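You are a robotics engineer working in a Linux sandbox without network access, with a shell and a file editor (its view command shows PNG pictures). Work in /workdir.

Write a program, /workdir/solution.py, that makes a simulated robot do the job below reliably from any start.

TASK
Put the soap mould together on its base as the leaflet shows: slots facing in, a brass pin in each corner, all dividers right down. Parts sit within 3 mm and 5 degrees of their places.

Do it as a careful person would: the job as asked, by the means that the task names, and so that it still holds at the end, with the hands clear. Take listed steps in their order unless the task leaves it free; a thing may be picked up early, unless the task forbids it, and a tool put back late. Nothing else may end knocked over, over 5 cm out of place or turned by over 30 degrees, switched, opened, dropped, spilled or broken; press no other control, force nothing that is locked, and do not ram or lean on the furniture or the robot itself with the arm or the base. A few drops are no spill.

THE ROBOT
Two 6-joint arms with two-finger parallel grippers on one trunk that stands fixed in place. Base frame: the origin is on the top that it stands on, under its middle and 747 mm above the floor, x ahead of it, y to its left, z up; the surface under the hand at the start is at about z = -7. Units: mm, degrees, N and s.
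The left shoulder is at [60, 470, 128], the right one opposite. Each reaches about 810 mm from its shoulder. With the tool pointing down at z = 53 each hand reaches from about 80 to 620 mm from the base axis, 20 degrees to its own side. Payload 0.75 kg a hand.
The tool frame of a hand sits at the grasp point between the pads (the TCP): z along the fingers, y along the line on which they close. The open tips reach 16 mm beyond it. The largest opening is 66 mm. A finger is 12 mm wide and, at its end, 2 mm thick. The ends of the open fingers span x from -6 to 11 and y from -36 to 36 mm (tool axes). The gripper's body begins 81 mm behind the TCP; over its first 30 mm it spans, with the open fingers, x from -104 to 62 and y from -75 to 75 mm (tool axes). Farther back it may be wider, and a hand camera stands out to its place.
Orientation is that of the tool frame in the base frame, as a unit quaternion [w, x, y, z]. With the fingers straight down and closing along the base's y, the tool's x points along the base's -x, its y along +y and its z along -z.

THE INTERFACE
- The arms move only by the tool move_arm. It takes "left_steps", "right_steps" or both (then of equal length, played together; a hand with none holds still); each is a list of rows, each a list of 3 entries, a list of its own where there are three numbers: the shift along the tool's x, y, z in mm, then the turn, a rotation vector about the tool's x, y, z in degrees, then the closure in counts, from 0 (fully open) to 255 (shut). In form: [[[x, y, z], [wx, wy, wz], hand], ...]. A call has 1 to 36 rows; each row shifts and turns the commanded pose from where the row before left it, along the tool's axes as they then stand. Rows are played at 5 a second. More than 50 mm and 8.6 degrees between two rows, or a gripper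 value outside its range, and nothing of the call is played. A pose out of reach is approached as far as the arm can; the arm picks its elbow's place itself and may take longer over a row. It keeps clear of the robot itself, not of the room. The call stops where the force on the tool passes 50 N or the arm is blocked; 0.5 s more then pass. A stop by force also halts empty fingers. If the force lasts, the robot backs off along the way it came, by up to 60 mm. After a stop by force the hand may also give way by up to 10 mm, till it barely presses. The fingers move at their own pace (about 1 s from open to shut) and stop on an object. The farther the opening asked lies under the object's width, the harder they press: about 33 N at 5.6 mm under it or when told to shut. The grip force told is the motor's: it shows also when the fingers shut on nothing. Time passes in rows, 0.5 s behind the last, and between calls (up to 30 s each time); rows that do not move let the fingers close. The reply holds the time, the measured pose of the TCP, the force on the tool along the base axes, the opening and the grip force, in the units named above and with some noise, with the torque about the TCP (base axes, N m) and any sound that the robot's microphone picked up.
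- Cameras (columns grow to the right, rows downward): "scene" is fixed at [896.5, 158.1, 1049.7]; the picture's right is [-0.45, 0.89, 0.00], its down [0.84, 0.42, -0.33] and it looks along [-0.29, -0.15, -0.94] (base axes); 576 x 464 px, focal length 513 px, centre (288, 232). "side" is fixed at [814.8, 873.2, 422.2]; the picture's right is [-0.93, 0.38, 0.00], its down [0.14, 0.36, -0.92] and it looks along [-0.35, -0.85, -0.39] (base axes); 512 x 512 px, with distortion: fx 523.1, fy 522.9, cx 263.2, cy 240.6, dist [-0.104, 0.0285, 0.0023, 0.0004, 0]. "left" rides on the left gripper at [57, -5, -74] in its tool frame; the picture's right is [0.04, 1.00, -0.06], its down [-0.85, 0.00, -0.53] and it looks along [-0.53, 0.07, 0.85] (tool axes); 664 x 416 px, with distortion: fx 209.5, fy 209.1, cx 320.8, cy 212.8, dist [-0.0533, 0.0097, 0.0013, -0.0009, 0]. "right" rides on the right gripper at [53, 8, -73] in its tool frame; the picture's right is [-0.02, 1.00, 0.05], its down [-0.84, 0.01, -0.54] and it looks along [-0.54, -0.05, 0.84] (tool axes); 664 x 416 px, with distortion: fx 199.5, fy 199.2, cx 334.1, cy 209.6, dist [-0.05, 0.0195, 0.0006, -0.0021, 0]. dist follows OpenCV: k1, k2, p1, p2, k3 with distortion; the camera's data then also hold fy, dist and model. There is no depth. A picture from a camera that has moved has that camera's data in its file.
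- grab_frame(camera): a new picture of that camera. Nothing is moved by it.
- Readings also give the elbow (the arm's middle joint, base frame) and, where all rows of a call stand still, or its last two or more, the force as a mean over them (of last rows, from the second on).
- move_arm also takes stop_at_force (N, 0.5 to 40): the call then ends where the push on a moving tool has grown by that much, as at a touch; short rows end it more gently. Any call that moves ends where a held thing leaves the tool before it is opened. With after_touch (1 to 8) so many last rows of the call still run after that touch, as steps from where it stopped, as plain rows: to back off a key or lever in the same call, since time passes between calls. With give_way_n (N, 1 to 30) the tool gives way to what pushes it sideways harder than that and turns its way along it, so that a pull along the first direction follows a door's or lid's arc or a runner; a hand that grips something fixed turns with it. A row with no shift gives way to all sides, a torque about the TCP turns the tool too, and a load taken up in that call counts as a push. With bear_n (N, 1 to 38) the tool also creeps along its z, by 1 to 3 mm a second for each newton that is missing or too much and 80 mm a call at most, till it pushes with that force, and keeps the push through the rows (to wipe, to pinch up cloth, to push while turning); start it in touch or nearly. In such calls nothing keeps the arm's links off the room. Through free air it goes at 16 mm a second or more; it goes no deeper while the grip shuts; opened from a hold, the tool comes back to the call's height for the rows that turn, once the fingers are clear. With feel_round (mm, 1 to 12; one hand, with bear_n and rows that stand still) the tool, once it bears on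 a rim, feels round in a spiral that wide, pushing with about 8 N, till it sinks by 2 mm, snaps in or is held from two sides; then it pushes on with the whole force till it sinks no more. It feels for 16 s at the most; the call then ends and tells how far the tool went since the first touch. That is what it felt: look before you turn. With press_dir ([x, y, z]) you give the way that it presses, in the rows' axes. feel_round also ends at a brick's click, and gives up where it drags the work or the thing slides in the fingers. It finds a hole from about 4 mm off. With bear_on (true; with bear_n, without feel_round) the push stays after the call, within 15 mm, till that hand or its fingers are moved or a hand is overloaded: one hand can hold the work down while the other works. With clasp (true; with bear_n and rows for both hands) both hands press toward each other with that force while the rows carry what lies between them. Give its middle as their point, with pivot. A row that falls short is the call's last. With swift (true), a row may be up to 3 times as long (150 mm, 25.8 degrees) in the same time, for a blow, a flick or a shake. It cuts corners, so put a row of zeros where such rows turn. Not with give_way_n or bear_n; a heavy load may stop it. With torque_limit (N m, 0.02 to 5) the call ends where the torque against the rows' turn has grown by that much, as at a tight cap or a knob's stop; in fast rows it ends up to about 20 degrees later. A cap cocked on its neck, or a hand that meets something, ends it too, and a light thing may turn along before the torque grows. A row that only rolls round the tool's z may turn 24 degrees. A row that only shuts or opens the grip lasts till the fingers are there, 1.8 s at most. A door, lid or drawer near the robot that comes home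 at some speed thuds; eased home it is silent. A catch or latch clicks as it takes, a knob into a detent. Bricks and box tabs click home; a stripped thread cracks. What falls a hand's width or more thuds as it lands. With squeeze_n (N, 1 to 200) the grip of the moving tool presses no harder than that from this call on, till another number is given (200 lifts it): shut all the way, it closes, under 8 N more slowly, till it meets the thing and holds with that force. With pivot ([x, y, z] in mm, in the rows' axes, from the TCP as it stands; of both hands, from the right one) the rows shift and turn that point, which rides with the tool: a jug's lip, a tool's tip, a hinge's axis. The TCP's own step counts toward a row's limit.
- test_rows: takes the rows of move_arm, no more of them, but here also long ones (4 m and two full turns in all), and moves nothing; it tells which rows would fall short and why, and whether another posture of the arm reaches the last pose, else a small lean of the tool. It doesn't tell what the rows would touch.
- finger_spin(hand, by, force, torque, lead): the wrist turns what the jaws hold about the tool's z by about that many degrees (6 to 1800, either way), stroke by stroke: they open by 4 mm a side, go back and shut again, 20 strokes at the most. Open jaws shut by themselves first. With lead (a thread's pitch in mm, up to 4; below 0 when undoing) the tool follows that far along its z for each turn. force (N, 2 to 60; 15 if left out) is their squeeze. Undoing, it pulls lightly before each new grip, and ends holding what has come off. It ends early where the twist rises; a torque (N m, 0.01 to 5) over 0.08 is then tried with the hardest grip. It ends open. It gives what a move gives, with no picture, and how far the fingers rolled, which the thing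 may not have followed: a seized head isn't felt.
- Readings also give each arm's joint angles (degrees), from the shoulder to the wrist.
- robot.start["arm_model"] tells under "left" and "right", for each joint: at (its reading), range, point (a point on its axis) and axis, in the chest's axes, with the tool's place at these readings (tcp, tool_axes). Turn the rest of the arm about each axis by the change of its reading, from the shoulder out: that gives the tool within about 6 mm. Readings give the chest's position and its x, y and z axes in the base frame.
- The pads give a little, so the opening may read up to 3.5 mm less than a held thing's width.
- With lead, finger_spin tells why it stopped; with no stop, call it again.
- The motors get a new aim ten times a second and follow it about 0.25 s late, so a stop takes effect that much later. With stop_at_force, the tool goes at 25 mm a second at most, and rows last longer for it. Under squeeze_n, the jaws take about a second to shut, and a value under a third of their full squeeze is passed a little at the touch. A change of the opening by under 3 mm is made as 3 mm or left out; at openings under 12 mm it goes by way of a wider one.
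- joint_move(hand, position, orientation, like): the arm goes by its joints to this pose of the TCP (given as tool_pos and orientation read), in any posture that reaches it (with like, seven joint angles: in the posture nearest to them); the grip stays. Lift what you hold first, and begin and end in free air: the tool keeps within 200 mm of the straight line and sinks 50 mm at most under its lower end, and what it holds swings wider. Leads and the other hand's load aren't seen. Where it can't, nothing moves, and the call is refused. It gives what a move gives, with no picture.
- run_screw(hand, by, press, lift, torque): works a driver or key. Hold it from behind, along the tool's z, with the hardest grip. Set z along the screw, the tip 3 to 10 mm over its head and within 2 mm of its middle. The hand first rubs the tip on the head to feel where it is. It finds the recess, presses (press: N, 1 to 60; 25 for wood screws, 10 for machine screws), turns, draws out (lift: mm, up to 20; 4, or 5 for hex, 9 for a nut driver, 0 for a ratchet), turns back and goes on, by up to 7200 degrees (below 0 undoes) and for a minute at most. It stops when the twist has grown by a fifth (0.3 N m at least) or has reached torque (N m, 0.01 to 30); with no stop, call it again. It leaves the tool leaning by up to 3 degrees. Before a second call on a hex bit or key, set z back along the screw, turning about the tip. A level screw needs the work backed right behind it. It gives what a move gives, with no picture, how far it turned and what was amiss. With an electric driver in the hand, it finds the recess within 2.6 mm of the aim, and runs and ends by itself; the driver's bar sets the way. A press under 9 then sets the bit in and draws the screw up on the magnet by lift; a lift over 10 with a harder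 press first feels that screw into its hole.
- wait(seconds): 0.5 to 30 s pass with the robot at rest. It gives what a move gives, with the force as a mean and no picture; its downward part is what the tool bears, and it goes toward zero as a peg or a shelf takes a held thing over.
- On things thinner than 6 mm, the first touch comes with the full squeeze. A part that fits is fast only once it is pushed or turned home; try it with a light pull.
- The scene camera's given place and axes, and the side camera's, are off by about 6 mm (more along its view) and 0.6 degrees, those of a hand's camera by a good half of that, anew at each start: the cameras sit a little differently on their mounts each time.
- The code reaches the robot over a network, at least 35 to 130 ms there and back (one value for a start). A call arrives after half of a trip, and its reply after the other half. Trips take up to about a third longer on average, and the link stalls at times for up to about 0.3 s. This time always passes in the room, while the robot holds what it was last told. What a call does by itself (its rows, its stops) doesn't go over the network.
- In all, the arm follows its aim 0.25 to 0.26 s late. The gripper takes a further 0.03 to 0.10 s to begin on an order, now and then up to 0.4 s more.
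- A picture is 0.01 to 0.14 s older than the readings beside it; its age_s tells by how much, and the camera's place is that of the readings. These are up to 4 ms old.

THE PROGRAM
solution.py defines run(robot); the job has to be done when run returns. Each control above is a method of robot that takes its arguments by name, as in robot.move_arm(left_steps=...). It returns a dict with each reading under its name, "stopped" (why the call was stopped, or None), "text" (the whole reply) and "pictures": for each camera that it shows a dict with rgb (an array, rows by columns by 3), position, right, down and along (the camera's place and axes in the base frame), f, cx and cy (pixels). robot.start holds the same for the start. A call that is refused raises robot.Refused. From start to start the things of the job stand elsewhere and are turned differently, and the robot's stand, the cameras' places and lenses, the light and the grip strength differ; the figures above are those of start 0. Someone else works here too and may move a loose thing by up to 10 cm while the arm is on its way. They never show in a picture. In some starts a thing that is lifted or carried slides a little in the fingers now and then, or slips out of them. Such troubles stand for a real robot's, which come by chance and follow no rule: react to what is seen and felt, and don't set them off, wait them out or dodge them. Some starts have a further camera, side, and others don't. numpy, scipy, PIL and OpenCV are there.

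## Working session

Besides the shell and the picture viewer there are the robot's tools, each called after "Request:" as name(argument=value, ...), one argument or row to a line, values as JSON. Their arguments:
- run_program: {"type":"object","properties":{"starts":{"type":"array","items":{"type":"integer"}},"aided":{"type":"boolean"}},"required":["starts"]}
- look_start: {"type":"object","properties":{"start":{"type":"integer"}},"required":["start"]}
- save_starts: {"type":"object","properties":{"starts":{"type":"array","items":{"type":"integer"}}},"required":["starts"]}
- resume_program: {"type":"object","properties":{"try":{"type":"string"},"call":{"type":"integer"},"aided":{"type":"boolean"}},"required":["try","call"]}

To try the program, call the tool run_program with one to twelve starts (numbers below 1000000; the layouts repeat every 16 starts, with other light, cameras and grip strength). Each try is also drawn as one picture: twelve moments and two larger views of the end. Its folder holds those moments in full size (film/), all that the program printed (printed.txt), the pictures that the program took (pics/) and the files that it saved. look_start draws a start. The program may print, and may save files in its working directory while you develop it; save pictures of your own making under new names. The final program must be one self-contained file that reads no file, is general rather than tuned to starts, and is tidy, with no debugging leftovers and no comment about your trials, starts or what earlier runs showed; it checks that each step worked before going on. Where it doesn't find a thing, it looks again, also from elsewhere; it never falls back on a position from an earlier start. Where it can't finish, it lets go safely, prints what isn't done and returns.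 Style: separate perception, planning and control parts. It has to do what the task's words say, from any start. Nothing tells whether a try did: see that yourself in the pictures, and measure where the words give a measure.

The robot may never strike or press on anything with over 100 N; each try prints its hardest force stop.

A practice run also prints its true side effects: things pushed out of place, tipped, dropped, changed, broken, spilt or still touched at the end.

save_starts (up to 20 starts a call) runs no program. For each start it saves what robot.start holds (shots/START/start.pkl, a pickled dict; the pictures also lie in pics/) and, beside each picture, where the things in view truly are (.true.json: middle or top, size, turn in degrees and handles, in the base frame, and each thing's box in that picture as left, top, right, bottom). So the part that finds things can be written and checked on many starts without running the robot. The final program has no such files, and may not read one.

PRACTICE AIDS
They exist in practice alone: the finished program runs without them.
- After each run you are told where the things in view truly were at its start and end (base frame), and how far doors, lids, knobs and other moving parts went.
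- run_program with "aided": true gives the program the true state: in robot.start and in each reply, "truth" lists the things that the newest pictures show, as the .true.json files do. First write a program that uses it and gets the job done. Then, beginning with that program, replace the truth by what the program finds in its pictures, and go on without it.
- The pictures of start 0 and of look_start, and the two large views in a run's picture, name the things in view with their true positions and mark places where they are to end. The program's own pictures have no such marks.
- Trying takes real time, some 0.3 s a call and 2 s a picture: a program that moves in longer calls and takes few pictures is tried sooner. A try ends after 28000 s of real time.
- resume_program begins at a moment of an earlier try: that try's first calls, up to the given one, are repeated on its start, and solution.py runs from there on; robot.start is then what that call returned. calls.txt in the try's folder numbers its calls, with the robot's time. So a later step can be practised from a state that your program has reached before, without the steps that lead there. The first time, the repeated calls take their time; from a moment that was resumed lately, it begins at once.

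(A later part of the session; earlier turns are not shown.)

```bash
cd /workdir; for s in 114 109; do echo "=== $s"; grep -E 'RESULT|TROUBLE|PICK .*cross|NUDGE|DRAG .*pin board|PUT_DOWN|known|LOWROOM' runs/034_start$s/log.txt | sed -E 's/ (ll|bb|wb|lw|sw|ld|pp)\([^)]*\)//g' | cut -c1-170; done
```

```text
=== 114
  46   126   known: pb(533,220,20;0) cd(522,223,43;0) cd(463,252,43;0) cd(430,249,43;0) cd(576,211,43;0)
  46   126 RESULT x [-99.9 -70.1 -10.0 41.2] [False, True, False, False]
  46   126  PICK left cross divider@[463.5 251.5 43.0] g(pad[0.0 0.0 51.2] z[-0.0 0.0 -1.0] x[1.0 -0.0 -0.0] w4.3)
  55   170 RESULT lean 19.40
  55   170 PUT_DOWN left [446.7 232.8 13.0]/-107/11
  63   181  TROUBLE the cross divider is not seen where it should be
  74   209   known: pb(528,222,20;0) cd(522,222,41;1) cd(434,236,38;21) cd(425,251,40;6) cd(574,211,43;1)
 571  1053   PICK left cross divider@[522.0 222.3 41.3] g(pad[40.6 0.0 33.1] z[-0.3 0.0 -0.9] x[-0.9 0.0 0.3] w4.3)
 594  1108    TROUBLE the left arm stopped: stopped in row 4 (left hand): the arm was blocked (forearm on something outside); the commanded pose is now the measured one
 610  1156   known: pb(528,222,20;0) cd(239,596,177;20) cd(432,238,39;21) cd(422,253,41;6) cd(573,212,42;0)
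 623  1197    TROUBLE the left arm stopped: stopped in row 4 (left hand): the arm was blocked; the commanded pose is now the measured one
 638  1243   known: pb(528,222,20;0) cd(237,595,174;20) cd(432,238,40;21) cd(422,252,42;7) cd(572,213,42;0)
 675  1315   PICK left cross divider@[572.4 213.3 41.7] g(pad[0.0 0.0 51.2] z[0.6 0.0 -0.8] x[-0.8 0.0 -0.6] w4.3)
 739  1427   PICK left cross divider@[421.8 252.5 41.5] g(pad[-61.9 0.0 39.5] z[0.3 0.0 -0.9] x[0.9 -0.0 0.3] w4.3)
 796  1529   PICK left cross divider@[431.9 237.7 39.5] g(pad[0.0 0.0 51.2] z[0.8 0.0 -0.6] x[-0.6 0.0 -0.8] w4.3)
 799  1543    TROUBLE the cross divider is not seen where it should be
 809  1574   known: pb(528,222,20;0) cd(502,-13,71;0) cd(432,237,26;63) cd(476,-106,71;0) cd(489,-59,71;0)
 809  1574   PICK left cross divider@[432.3 237.2 26.1] g(pad[29.9 -0.0 21.6] z[-0.4 0.9 -0.2] x[0.9 0.4 -0.1] w43.2)
 830  1612    TROUBLE the cross divider is not between the fingers
 832  1617  LOWROOM right -3.88 [405.4 -48.0 211.0]/117/142 [272.8 -619.2 198.1]/145/180 unknown
 843  1649   known: pb(525,223,20;0) cd(502,-13,71;0) cd(304,628,177;71) cd(476,-106,71;0) cd(489,-59,71;0)
 863  1705    TROUBLE the cross divider is not between the fingers
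 865  1709  LOWROOM right -7.89 [429.1 -5.2 193.7]/179/123 [272.8 -619.2 198.1]/145/180 unknown
 875  1745   known: pb(525,223,20;0) cd(502,-13,71;0) cd(302,630,179;89) cd(476,-106,71;0) cd(489,-59,71;0)
 891  1789    TROUBLE the cross divider is not between the fingers
 893  1793  LOWROOM right -6.84 [396.6 -36.1 217.2]/-79/135 [272.8 -619.2 198.1]/145/180 unknown
 902  1822   known: pb(525,223,20;0) cd(502,-13,71;0) cd(308,632,182;80) cd(476,-106,71;0) cd(489,-59,71;0)
 910  1850   TROUBLE the left arm stopped: stopped in row 6 (left hand): the held thing left the tool; the commanded pose is now the measured one
 922  1881   known: pb(525,223,20;0) cd(502,-13,71;0) cd(476,-106,71;0) cd(489,-59,71;0) cd(270,39,15;72)
 922  1881   TROUBLE no cross divider can be reached
 934  1940   known: pb(525,223,20;0) cd(502,-13,71;0) cd(476,-106,71;0) cd(489,-59,71;0) cd(225,-83,-2;100)
 934  1940   TROUBLE no cross divider can be reached
=== 109
  49   139   known: pb(536,225,18;0) cd(479,226,39;0) cd(439,229,40;0) cd(572,224,40;0) cd(511,226,39;0)
  61   200   known: pb(536,225,18;0) cd(479,226,40;0) cd(439,229,40;0) cd(572,224,40;0) cd(511,226,40;0)
  61   200 RESULT x [-94.0 -55.0 -24.3 35.2] [False, False, True, True]
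  61   200  PICK left cross divider@[511.0 225.8 40.0] g(pad[0.0 0.0 49.5] z[-0.0 0.0 -1.0] x[1.0 -0.0 -0.0] w4.1)
  71   218 RESULT lean 20.70
  71   218 PUT_DOWN left [500.7 218.4 10.9]/88/11
  80   231  TROUBLE the cross divider is not seen where it should be
 124   474   known: pb(531,226,18;0) cd(435,230,35;1) cd(568,226,43;1) cd(533,-40,36;85) cd(233,-48,12;66)
 568  1278   PICK left cross divider@[568.0 225.8 42.7] g(pad[-39.2 0.0 32.0] z[0.3 0.0 -0.9] x[0.9 -0.0 0.3] w4.1)
 612  1350   PICK left cross divider@[434.7 230.4 34.6] g(pad[-39.2 0.0 32.0] z[0.5 0.0 -0.9] x[0.9 -0.0 0.5] w4.1)
 667  1437  NUDGE right cross divider@[532.9 -40.0 35.9] [530.4 -31.1 50.9]/-88/156 [-15.8 12.2 0.0]
 674  1473   TROUBLE the cross divider is not seen where it should be
 687  1511   known: pb(531,226,18;0) cd(541,-76,67;0) cd(405,-49,66;1) cd(522,-34,34;88) cd(234,-49,14;70)
 687  1511   TROUBLE no cross divider can be reached
 699  1572   known: pb(531,226,18;0) cd(541,-76,67;0) cd(405,-49,66;1) cd(235,-52,15;72) cd(471,223,39;7)
 699  1572   PICK left cross divider@[471.1 223.1 38.9] g(pad[39.2 0.0 32.0] z[-0.5 0.0 -0.9] x[-0.9 0.0 0.5] w4.1)
 744  1664   TROUBLE no cross divider can be reached
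 755  1718   known: pb(531,226,18;0) cd(541,-76,67;0) cd(405,-49,66;1) cd(451,-58,66;0) cd(232,-48,11;79)
 755  1718   TROUBLE no cross divider can be reached
 765  1782   known: pb(531,226,18;0) cd(541,-76,67;0) cd(405,-49,66;1) cd(451,-58,66;0) cd(487,212,35;63)
 765  1782   PICK left cross divider@[486.7 211.7 34.7] g(pad[28.9 -0.0 20.9] z[-0.4 0.9 -0.2] x[0.9 0.4 -0.1] w41.7)
 768  1816    TROUBLE the cross divider is not seen where it should be
 779  1850   known: pb(531,226,18;0) cd(541,-76,67;0) cd(405,-49,66;1) cd(451,-58,66;0) cd(484,217,26;62)
 779  1850   PICK left cross divider@[483.8 216.6 25.8] g(pad[28.9 -0.0 20.9] z[-0.4 0.9 -0.2] x[0.9 0.4 -0.1] w41.7)
 791  1871    TROUBLE the cross divider has slipped out
 802  1901   known: pb(531,226,18;0) cd(541,-76,67;0) cd(405,-49,66;1) cd(451,-58,66;0) cd(483,203,26;62)
 802  1901   PICK left cross divider@[483.5 202.6 26.5] g(pad[28.9 -0.0 20.9] z[-0.4 0.9 -0.2] x[0.9 0.4 -0.1] w41.7)
 814  1944   TROUBLE the left arm stopped: stopped in row 15 (left hand): the held thing left the tool; the commanded pose is now the measured one
 827  1978   known: pb(534,223,18;0) cd(541,-76,67;0) cd(405,-49,66;1) cd(451,-58,66;0) cd(464,78,0;91)
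 827  1978  NUDGE left cross divider@[463.6 78.2 0.1] [463.6 69.5 17.1]/91/168 [13.2 15.1 0.0]
 834  2019   PICK left cross divider@[478.4 89.8 0.2] g(pad[-28.9 -5.0 20.9] z[-0.0 1.0 -0.0] x[1.0 0.0 -0.0] w41.7)
 845  2041     TROUBLE the cross divider is not between the fingers
 857  2080   known: pb(534,227,18;0) cd(541,-76,67;0) cd(405,-49,66;1) cd(451,-58,66;0) cd(478,96,0;90)
 857  2080   PICK left cross divider@[477.7 96.5 0.3] g(pad[-28.9 -5.0 20.9] z[0.0 1.0 -0.0] x[-1.0 0.0 -0.0] w41.7)
```

```bash
cd /workdir; ls; wc -l src/*.py; diff -r src src_032 | head -150
```

```text
__pycache__
build.py
crop.py
dev
ed.py
mont.py
pics
runs
shots
solution.py
src
src_016
src_028
src_030
src_031
src_032
start0
tr.py
v
   209 src/a_geometry.py
   214 src/b_models.py
   360 src/c_vision.py
   128 src/d_calibration.py
   376 src/e_finding.py
   177 src/f_world.py
   177 src/f_world2.py
   216 src/g_planning.py
   488 src/g_planning2.py
   195 src/h_control.py
   177 src/h_control2.py
   211 src/i_skills.py
   268 src/j_job.py
  3196 total
diff -r src/e_finding.py src_032/e_finding.py
32c32
<     """The usual posture of a kind first, then those it falls into: flat, or leaning on something."""
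---
>     """The usual posture of a kind first, then the one it falls into."""
45,47c45,46
<     side, aslant = rectangle(x, z / 2, 2 * y), turn('x', 50) @ shift(y=z / 2 * scale)
<     return [Posture(kind, both_ways[:1], rectangle(x, y, z), material), Posture(kind, flat, side, material),
<             Posture(kind, aslant @ flat[1:], apply(aslant, side), material)]
---
>     return [Posture(kind, both_ways[:1], rectangle(x, y, z), material),
>             Posture(kind, flat, rectangle(x, z / 2, 2 * y), material)]
56,61c55,57
<         depth, index, material, _ = cast(bodies, view.eye, view.rays(grid.reshape(-1, 2)))
<         depth, index, material = (
<             cv2.resize(np.float32(a).reshape(grid.shape[:2]), view.size.tolist(), interpolation=cv2.INTER_NEAREST)
<             for a in (depth.clip(0, 9e3), index, material))
<         taken = np.isin(index, [k for k, body in enumerate(bodies) if body.kind in DIVIDERS])
<         self.depth = np.minimum(depth, cv2.erode(np.where(taken, depth - 9, 9e3), np.ones((5, 5))))
---
>         depth, _, material, _ = cast(bodies, view.eye, view.rays(grid.reshape(-1, 2)))
>         self.depth, material = (cv2.resize(np.float32(a).reshape(grid.shape[:2]), view.size.tolist(),
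>                                            interpolation=cv2.INTER_NEAREST) for a in (depth.clip(0, 9e3), material))
314,315c310
<         printed = other.kind == LEAFLET and body.kind in SLABS and gaps.max() < 22
<         if sunk or printed or (same_sort and np.mean(gaps < 2.5) > 0.3):
---
>         if sunk or (same_sort and np.mean(gaps < 2.5) > 0.3):
337c332
<     upright, flat, aslant = postures(kind, world.scale)
---
>     upright, flat = postures(kind, world.scale)
339,341c334
<     rests = [(upright, level) for level in floors]
<     if thorough:
<         rests += [(flat, level) for level in floors + tops] + [(aslant, level) for level in floors]
---
>     rests = [(upright, level) for level in floors] + [(flat, level) for level in floors + tops if thorough]
diff -r src/f_world.py src_032/f_world.py
157,160c157
<         """Whether a part stands up outside the pin board's clips and holes, where a jolt may topple it."""
<         if part.kind == CROSS_DIVIDER:
<             feet = apply(inverse(self.pin_board.pose) @ part.pose, np.outer(CLIPS[1], (1, 0, 0))) / self.scale
<             return part in self.on_board and not fallen(part) and np.abs(feet[:, :1] - CLIPS[0]).min() > 4
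---
>         """Whether a part is a pin that stands up outside the board's holes, where a jolt may topple it."""
diff -r src/g_planning2.py src_032/g_planning2.py
22a23,27
> def slack_for(kind, width):
>     """How much wider than a grasp the fingers come down."""
>     return 8.0 if kind == PIN or width > EDGEWISE else 14.0
> 
> 
34c39
<     """Ways to hold a part."""
---
>     """Ways to hold a part: tool poses in its frame, widths, costs, and extra costs for seating it so."""
36c41
<     poses: np.ndarray  # of the tool, in the part's frame
---
>     poses: np.ndarray
38d42
<     slacks: np.ndarray  # how much wider the fingers come down
40c44
<     seating: np.ndarray  # the extra costs for seating the part so
---
>     seating: np.ndarray
43c47
<         return Grasps(*(column[index] for column in vars(self).values()))
---
>         return Grasps(self.poses[index], self.widths[index], self.costs[index], self.seating[index])
53c57
<     """Groups of grasps: poses, the width, the slack, the cost and the cost of seating."""
---
>     """Groups of grasps: poses, the width, the cost and the cost of seating."""
65c69
<             yield (pinch(0, HEAD_MIDDLE * scale, lean, flip, shallow), 2 * HEAD_RADIUS * scale, 8, 0.2 * shallow,
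---
>             yield (pinch(0, HEAD_MIDDLE * scale, lean, flip, shallow), 2 * HEAD_RADIUS * scale, 0.2 * shallow,
68,69c72
<                 by_shank = pinch(0, z * scale, *sweep(60, 165, 15), shallow + 0.5)
<                 yield by_shank, 5.6 * scale, 8, 0.2 + 0.1 * shallow, np.inf
---
>                 yield pinch(0, z * scale, *sweep(60, 165, 15), shallow + 0.5), 5.6 * scale, 0.2 + 0.1 * shallow, np.inf
71c74
<         yield endwise, (PIN_TOP - PIN_NECK) * scale, 8, 1.5, np.inf
---
>         yield endwise, (PIN_TOP - PIN_NECK) * scale, 1.5, np.inf
79,82c82
<         yield pinch(x, z, lean, flip), 2 * half, 14, cost, (lean / 70) ** 2
<     hemmed_in = {LONG_DIVIDER: [(45, 37, 4), (105, 37, 5)], CROSS_DIVIDER: [(0, 55, 3.5), (38, 37, 4), (58, 37, 4.5)]}
<     for x, z, cost in mirrored(hemmed_in.get(kind, [])):
<         yield pinch(x, z, *sweep(0, 20, 20)), 2 * half, 5, cost, np.inf
---
>         yield pinch(x, z, lean, flip), 2 * half, cost, (lean / 70) ** 2
86,87c86,87
<         edgewise = turn('x', roll) @ pinch(x, 0, *sweep(0, 66 if kind in WALLS else 44, 22), shallow)
<         yield shift(z=top / 2) @ edgewise, top, 8, 1 + cost + shallow / 8 + (roll % 90 > 0) / 2, np.inf
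---
>         edgewise = pinch(x, 0, *sweep(0, 66 if kind in WALLS else 44, 22), shallow)
>         yield shift(z=top / 2) @ turn('x', roll) @ edgewise, top, 1 + cost + shallow / 8 + (roll % 90 > 0) / 2, np.inf
103,105c103,105
<     openings = opening_for(widths, slack)
<     for width, opening in set(zip(widths, openings)):
<         chosen = np.isfinite(costs) & (widths == width) & (openings == opening)
---
>     for width in np.unique(widths):
>         chosen = np.isfinite(costs) & (widths == width)
>         opening = opening_for(width, np.broadcast_to(slack, widths.shape)[widths == width][0])
154c154,155
<         costs = approach_costs(arm, tools, self.grasps.widths, self.grasps.slacks, terrain, 35)
---
>         slack = [slack_for(self.kind, width) for width in self.grasps.widths]
>         costs = approach_costs(arm, tools, self.grasps.widths, slack, terrain, 35)
329c330
<     upright, flat, _ = postures(part.kind, scale)
---
>     upright, flat = postures(part.kind, scale)
diff -r src/i_skills.py src_032/i_skills.py
52c52
<         arm.opening = opening_for(grasp.widths, grasp.slacks)
---
>         arm.opening = opening_for(grasp.widths, slack_for(part.kind, grasp.widths))
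```

```bash
cd /workdir; cat src/j_job.py src/i_skills.py
```

```text
# ======================================================================================================
# The job
# ======================================================================================================

MOST_SETBACKS = 9


class Job:
    """Surveys the table, then builds the mould part by part and takes stock after every setback."""

    def __init__(self, robot):
        self.world = World()
        self.arms = [Arm(robot, side) for side in ('left', 'right')]
        self.eyes = Eyes(robot, self.world, self.arms)
        self.hands = Hands(self.world, self.arms, self.eyes)
        self.transfers = {}
        self.focus = np.zeros(3)
        self.base_home, self.ready, self.inspected = None, False, False

    def unknown_terrain(self):
        """The obstacles while a part may stand anywhere."""
        loads = [arm.load for arm in self.arms]
        return Terrain(self.world.table + 75, [body for body in self.world.bodies if body not in loads])

    def overviews(self):
        """Pictures of the whole table, one after the other: from the fixed camera, then from the raised hands."""
        yield self.eyes.scene()
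        yield self.eyes.scene()
        for arm in self.arms:
            home = arm.joints
            high = raised(arm, home, self.world.table + 320)
            arm.travel([high])
            views = []
            for tool in overlooks(arm):
                arm.travel([arm.linkage.joints(tool)])
                views.append(self.eyes.of(arm))
            arm.travel([high, home])
            yield from views

    def calibration_views(self):
        views, terrain, boards = [], self.unknown_terrain(), self.world.of_kind(WALL_BOARD, PIN_BOARD)
        for arm in self.arms:
            board = min(boards, key=lambda board: length(board.centre - arm.linkage.shoulder))
            for target, count in ((board, 4), (self.world.base, 5)):
                for tool in calibration_poses(arm, target.centre, terrain, count):
                    arm.opening = (FULL_OPENING, FULL_OPENING, 20)[len(views) % 3]
                    views.append(self.hands.look_from(arm, tool, terrain))
            self.hands.park(arm, terrain)
        return views

    def survey(self):
        """Finds the things on the table, and calibrates the arms and the cameras by them."""
        for arm in self.arms:
            arm.travel([arm.linkage.joints(parked(arm))])
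        for _ in range(3):
            self.eyes.forget()
            if not any(map(self.eyes.find_stands, self.overviews())):
                continue
            before = self.eyes.clarity(self.eyes.scene())
            views, scene = self.calibration_views(), self.eyes.scene()
            unmoved = np.allclose(self.eyes.clarity(scene), before, rtol=0.2, atol=0.02)
            if unmoved and Calibration(self.world, self.arms, [scene], views).run():
                self.eyes.find_leaflet(scene)
                self.eyes.find_missing([scene] + views)
                self.transfers = {kind: Transfers(kind, self.world, self.arms) for kind in SEATS}
                self.base_home, self.focus = self.world.base.pose, self.world.pin_stock
                if any(map(self.world.missing, (*WALLS, LONG_DIVIDER))):
                    self.focus = self.world.of_kind(WALL_BOARD)[0].centre
                return
        raise Trouble('the base, the boards and the leaflet cannot be made out')

    def look_around(self, target, count=3):
        arm = min(self.arms, key=lambda arm: (arm.load is not None, length(arm.linkage.shoulder - target)))
        terrain, views = self.unknown_terrain(), []
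        self.hands.park(self.hands.other(arm), terrain)
        arm.opening = FULL_OPENING
        for tool in search_poses(arm, target, terrain, count):
            views.append(self.hands.look_from(arm, tool, terrain))
            self.eyes.register(views[-1])
        return views

    def withdraw(self):
        for arm in sorted(self.arms, key=lambda arm: -length(arm.tool.pose[:3, 3] - self.focus)):
            self.hands.park(arm, self.unknown_terrain())

    def take_stock(self):
        """Looks at where the work was, and then at other places for as long as a part is missing."""
        world = self.world
        self.withdraw()
        views = [self.eyes.scene()]
        if world.base in self.eyes.follow_stands(views[0]):
            self.base_home, self.ready = world.base.pose, False
        self.eyes.find_leaflet(views[0])
        for target in (self.focus, world.pin_stock, *(body.centre for body in world.stands)):
            views += self.look_around(np.r_[target[:2], world.table + 20])
            self.eyes.review(views)
            if not any(map(world.missing, SEATS)):
                return
        world.letdowns.clear()

    def inspect(self, seats):
        """Measures how the parts in these seats sit."""
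        parts = [seat.occupant for seat in seats]
        views = self.look_around(np.mean([part.centre for part in parts], 0), 4)
        for part in parts:
            self.eyes.inspect(views, part, in_seat(part))

    def make_ready(self):
        """Draws the base to where its seats are in reach, unless a pin has to be taken out of the way first."""
        world = self.world
        mover = BaseMover(world, self.arms, self.transfers.values(), self.base_home)
        plan = early_pick(world, self.transfers[PIN], world.base.pose if mover.good_enough() else mover.target)
        if plan:
            self.pick(plan)
            return
        self.focus = world.base.centre
        for _ in range(5):
            drag = None if mover.good_enough() else mover.next_drag()
            if drag is None:
                break
            self.hands.drag(*drag)
        self.ready = True

    def fetch(self, kind):
        if not self.world.loose(kind):
            raise Trouble(f'no {kind} is seen')
        plan = next_pick(self.world, self.transfers, kind)
        if np.isfinite(plan.cost) or not self.bring_into_reach(plan.part):
            self.pick(plan)

    def bring_into_reach(self, part):
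        """Slides a part that no hand can grip, or the board that it is at; tells whether there was a way to."""
        world, self.focus = self.world, part.centre
        if fallen(part) and part.moves < 4 and (nudge := nudge_plan(part, world, self.transfers[part.kind])):
            self.hands.nudge(*nudge)
        elif length(part.centre - world.pin_board.centre) < 260 and (drag := board_drag(world, self.arms)):
            self.hands.drag(*drag)
        else:
            return False
        return True

    def pick(self, plan):
        self.focus = plan.part.centre
        if not np.isfinite(plan.cost):
            self.world.forget(plan.part)
            raise Trouble(f'no {plan.part.kind} can be reached')
        plan.part.pose = plan.part.pose @ plan.turn
        self.hands.pick(plan.arm, plan.part, plan.grasp)

    def put_away(self, arm):
        spot = free_spot(arm, self.world, self.transfers[arm.load.kind])
        if spot is None:
            raise Trouble(f'there is no room for the {arm.load.kind}')
        self.focus = spot[:3, 3]
        arm.load.moves += 1
        self.hands.put_down(arm, spot)

    def make_sure(self, arm):
        part = arm.load
        if (tool := self.transfers[part.kind].showing_place(arm)) is not None:
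            self.hands.show(arm, tool)
        part.in_doubt = False

    def deliver(self, arm):
        """Takes the part in a hand one step further: into a seat, or to the other hand."""
        part = arm.load
        step = self.transfers[part.kind].next_move(arm, self.world.free_seats(part.kind))
        if isinstance(step, Seating):
            part.pose, self.focus = part.pose @ inverse(step.turn), step.seat.pose[:3, 3]
            self.hands.insert(arm, step.seat)
        elif isinstance(step, Handover):
            self.hands.hand_over(*step)
        else:
            self.put_away(arm)
            if part.moves > 2:
                raise Trouble(f'the {part.kind} cannot be brought to its place')

    def repair(self, seat):
        """Has a closer look at a part that seems not to sit right, and presses it home if need be."""
        seat.repairs += 1
        self.inspect([seat])
        push = seat.faulty and pushing_place(seat, self.arms)
        if push:
            self.hands.push_down(*push)
            self.inspect([seat])

    def recover(self):
        for arm in self.arms:
            if arm.load is not None:
                self.focus, arm.load.in_doubt = arm.load.centre, True
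                if not arm.holds(arm.grasp.widths):
                    self.world.bodies.remove(arm.load)
                    arm.let_go()
            elif not arm.opening:
                arm.let_go()
            arm.rise(40)
        self.take_stock()

    def advance(self):
        """Does the next thing that the mould needs; tells whether there was one."""
        kind = next(filter(self.world.free_seats, SEATS), None)
        holder = next((arm for arm in self.arms if arm.load), None)
        faulty = next((seat for seat in self.world.seats if seat.faulty and seat.repairs < 2), None)
        in_the_way = [part for part in self.world.mould if part.kind == SHORT_WALL and kind == LONG_WALL]
        if holder and holder.load.in_doubt:
            self.make_sure(holder)
        elif holder and holder.load.kind == kind:
            self.deliver(holder)
        elif holder:
            self.put_away(holder)
        elif in_the_way:
            self.pick(self.transfers[SHORT_WALL].best_pick(in_the_way, []))
        elif faulty:
            self.repair(faulty)
        elif kind and not self.ready:
            self.make_ready()
        elif kind:
            self.fetch(kind)
        elif not self.inspected:
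            self.inspected = True
            self.inspect(self.world.seats)
        else:
            return False
        return True

    def assemble(self):
        """Goes on until the mould is complete, or until one part has given too much trouble."""
        unsure, setbacks = any(map(self.world.missing, SEATS)), Counter()
        for _ in range(150):
            try:
                if unsure:
                    self.recover()
                elif not self.advance():
                    return
                unsure = False
            except Trouble as trouble:
                unsure = True
                setbacks[len(self.world.mould)] += 1
                if max(setbacks.values()) > MOST_SETBACKS:
                    raise
                print(f'Looking again: {trouble}.')

    def wind_up(self):
        """Lays down what is still held and takes the hands clear."""
        for arm, _ in itertools.product(self.arms, range(2)):
            with suppress(Trouble):
                if arm.load is not None:
                    self.put_away(arm)
        with suppress(Trouble):
            self.withdraw()

    def undone(self):
        if not self.transfers:
            return ['the whole mould']
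        return [f'a {seat.kind} ' + ('may not sit right' if seat.occupant else 'is not in its place')
                for seat in self.world.seats if seat.faulty or not seat.occupant]


def run(robot):
    job = Job(robot)
    try:
        job.survey()
        job.assemble()
    except Trouble as trouble:
        print(f'Giving up: {trouble}.')
    job.wind_up()
    print('Not done: ' + '; '.join(job.undone()) if job.undone() else 'The mould is assembled.')

class Hands:
    """What the two arms can do together."""

    def __init__(self, world, arms, eyes):
        self.world, self.arms, self.eyes = world, arms, eyes

    def other(self, arm):
        return self.arms[1 - self.arms.index(arm)]

    def terrain(self):
        return surroundings(self.world, *[arm.load for arm in self.arms])

    def route(self, arm, goal, terrain=None):
        other = self.other(arm)
        return route(arm, goal, terrain or self.terrain(), loaded_balls(other, other.joints))

    def go(self, arm, goal, terrain=None):
        arm.travel(self.route(arm, goal, terrain)[0])
        if arm.load is not None:
            arm.check_load()

    def park(self, arm, terrain=None):
        goal = arm.linkage.tool(raised(arm, arm.linkage.joints(parked(arm)), self.world.table + 110))
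        if arm.miss(goal) > 40:
            self.go(arm, goal, terrain)

    def look_from(self, arm, tool, terrain):
        """A picture from a pose, or from as near to it as the arm gets."""
        with suppress(Trouble):
            self.go(arm, tool, terrain)
        return self.eyes.of(arm)

    def neighbours(self, part):
        near = [body for body in self.world.of_kind(*SLABS) if length(body.centre - part.centre) < 150]
        return [body for body in self.world.stands + near if body is not part]

    def pick(self, arm, part, grasp):
        def look(spread, arrived=False):
            seen = self.eyes.watch([arm], self.neighbours(part), at_rest(part, spread), arrived=arrived)
            part.confirm(seen.subject, 0.3 if arrived else 0.2)

        def over(height):
            tool = part.pose @ grasp.poses
            return move(height * unit(UP - tool[2, 1] * tool[:3, 1])) @ tool

        self.park(self.other(arm))
        arm.opening = opening_for(grasp.widths, 30)
        self.go(arm, shift(z=35) @ over(0))
        look(2.5, True)
        part.failed_picks.append(over(0))
        arm.opening = opening_for(grasp.widths, grasp.slacks)
        arm.settle(over(18 if part.kind == PIN else 26))
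        look(1)
        arm.settle(over(15 if part.kind == PIN else 24))
        tips = hand_points(round(arm.opening))[0]
        grounded = surroundings(self.world).headroom(apply(over(0), tips[tips[:, 2] > PAD[2]]), 0) < 2
        arm.slide(over(-(1.2 if part.kind == PIN else 3) * grounded), 6, False)
        if arm.miss(over(0)) > 1.5 and not grounded:
            arm.slide(over(0), 6, False)
        if arm.miss(over(0)) > 6:
            raise Trouble(f'something is in the way of the {part.kind}')
        arm.take(part, grasp)
        arm.rise(60)
        arm.check_load()
        part.failed_picks.pop()
        self.check_grip(arm)

    def check_grip(self, arm):
        """Looks at a part that has just been taken. A hand sees it edge on, so a big turn is in doubt."""
        part, before = arm.load, arm.load.local
        self.eyes.watch([arm], [part], in_grip(arm))
        part.in_doubt = length(to_twist(inverse(before) @ part.local)[3:]) > 8

    def show(self, arm, tool):
        """Lets the other hand see from the side how a part lies in the fingers."""
        part = arm.load
        self.park(self.other(arm))
        self.go(arm, tool)
        onlookers = self.post_watcher(arm, [part.pose], [part.shape.low, part.shape.high])
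        self.eyes.watch(onlookers, self.world.mould, in_grip(arm, 1.5), arrived=True)

    def hand_over(self, giver, taker, meeting, grasp):
        part = giver.load

        def look(arrived=False):
            giver.check_load()
            part.confirm(self.eyes.watch([giver, taker], [part], in_grip(giver, 1.5), arrived=arrived).subject, 0.15)

        self.park(taker)
        self.go(giver, meeting @ inverse(part.local))
        taker.opening = opening_for(grasp.widths, 22)
        self.go(taker, part.pose @ backed_off(grasp.poses))
        look(True)
        taker.settle(part.pose @ backed_off(grasp.poses, 28), 1.5)
        look()
        taker.settle(part.pose @ grasp.poses, 1.2)
        giver.check_load()
        held = inverse(part.local)
        taker.take(part, grasp)
        part.given_up.append((giver, held))
        giver.let_go(18)
        giver.slide(giver.tool.pose @ inverse(held) @ backed_off(held), 12)
        self.park(giver)
        self.check_grip(taker)

    def post_watcher(self, worker, poses, points, bearing=0):
        """Brings the free hand to where it sees the work; gives the hands that can look."""
        watcher, terrain = self.other(worker), self.terrain()
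        watcher.opening = FULL_OPENING
        for tool in lookouts(watcher, worker, poses, np.array(points), terrain, bearing)[:12]:
            corners, room = self.route(watcher, tool, terrain)
            if room > 20:
                watcher.travel(corners)
                return [worker, watcher]
        return [worker]

    def watch_mould(self, arms, seat, subject, arrived=False):
        mould = [body for body in self.world.mould if body is not subject.node]
        others = [in_place(guide) for guide in seat.guides] + [on_table(self.world.base, 0.6, 0.2)]
        seen = self.eyes.watch(arms, mould, subject, others, arrived)
        self.world.base.confirm(seen.anchors, 0.4 if arrived else 0.3)
        subject.node.confirm(seen.subject, 0.15)
        if seat.kind == SHORT_WALL or (seat.kind == PIN and arrived):
            for guide in seat.guides:
                guide.occupant.confirm(standing(seen.outlines, guide.occupant), 0.31)

    def insert(self, arm, seat):
        """Takes a held part right down into its seat while the other hand watches, and lets go."""
        part, onlookers = arm.load, []
        insertion = Insertion(arm, seat, partial(self.watch_mould, onlookers, seat))
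        post = partial(self.post_watcher, arm, seat.pose @ shift(z=np.array([1, 0, 1]) * ENTRY[seat.kind] + (0, 0, 35)),
                       seat.ends * (1, 1, 0))
        self.park(self.other(arm))
        self.go(arm, insertion.arrival)
        if seat.kind == PIN and arm.tries:
            self.watch_mould(post(90), seat, in_grip(arm, WRENCHED), True)
        onlookers += post()
        insertion.run()
        arm.let_go()
        arm.rise(40)
        self.watch_mould(onlookers, seat, in_seat(part))
        if seat.occupant is part:
            part.ride_on(self.world.base)
        self.park(self.other(arm))

    def push_down(self, arm, seat, touch):
        """Presses a seated part home with the shut fingers."""
        part = seat.occupant
        self.park(self.other(arm))
        arm.opening = 0
        self.go(arm, shift(z=25) @ part.pose @ touch)
        self.watch_mould([arm], seat, in_seat(part), True)
        arm.settle(shift(z=7) @ part.pose @ touch)
        arm.slide(shift(z=-3 - seat.misfit(part).above) @ part.pose @ touch, 2.5, False)
        arm.press(np.outer([4, 8, 12, 15, 15, 15, 8, 2], -UP))
        part.pose = shift(z=min(0, (arm.tool.pose - part.pose @ touch)[2, 3])) @ part.pose
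        arm.rise(40)

    def nudge(self, arm, part, touch, pull):
        """Bears on a lying part with the shut fingers and slides it along."""
        self.park(self.other(arm))
        arm.opening = 0
        self.go(arm, shift(z=25) @ touch)
        arm.settle(shift(z=6) @ touch, 2)
        part.moves += 1
        arm.haul(move(np.linspace(0 * pull, pull, 2 + int(length(pull) / 18)) - 6 * UP) @ touch)
        part.pose = move((arm.tool.pose - touch)[:3, 3] * (1, 1, 0)) @ part.pose
        arm.rise(50)
        part.confirm(self.eyes.watch([arm], self.world.stands, on_table(part, 6, 6, 2)).subject, 0.5)

    def put_down(self, arm, pose):
        part = arm.load
        self.go(arm, shift(z=30) @ pose @ inverse(part.local))
        self.eyes.watch([arm], self.world.stands, in_grip(arm), arrived=True)
        arm.settle(shift(z=6) @ pose @ inverse(part.local))
        arm.slide(shift(z=-2) @ pose @ inverse(part.local), 2, False)
        arm.relax()
        arm.let_go(14)
        part.pose = shift(z=pose[2, 3] - part.pose[2, 3]) @ part.pose
        arm.rise(45)
        part.confirm(self.eyes.watch([arm], self.world.stands, on_table(part, 1.5, 1, 0.5)).subject, 0.35)

    def drag(self, arm, stand, grasp, width, poses):
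        """Pinches the base or a board and draws it over the table, with all that rests on it."""
        steps = inverse(stand.pose) @ poses
        riders = self.world.on_board if stand.kind == PIN_BOARD else []

        def look(shift_spread, turn_spread):
            seen = self.eyes.watch([arm], self.world.stands, on_table(stand, shift_spread, turn_spread))
            for part, place in zip(riders, places):
                part.pose = stand.pose @ place
            stand.confirm(seen.subject, 0.27)

        places = [inverse(stand.pose) @ part.pose for part in riders]
        self.park(self.other(arm))
        arm.opening = width + 12
        self.go(arm, shift(z=30) @ stand.pose @ grasp)
        look(3, 1)
        arm.settle(shift(z=11) @ stand.pose @ grasp)
        arm.slide(shift(z=-2) @ stand.pose @ grasp, 4, False)
        arm.grip(0)
        if arm.holds(width):
            held = inverse(stand.pose) @ arm.tool.pose
            stand.moves += 1
            arm.haul(stand.pose @ steps @ held)
            stand.pose = stand.pose @ steps[-1]
            stand.pose = move((arm.tool.pose - stand.pose @ held)[:3, 3] * (1, 1, 0)) @ stand.pose
        arm.let_go(10)
        arm.rise(70)
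        look(7, 4)
```

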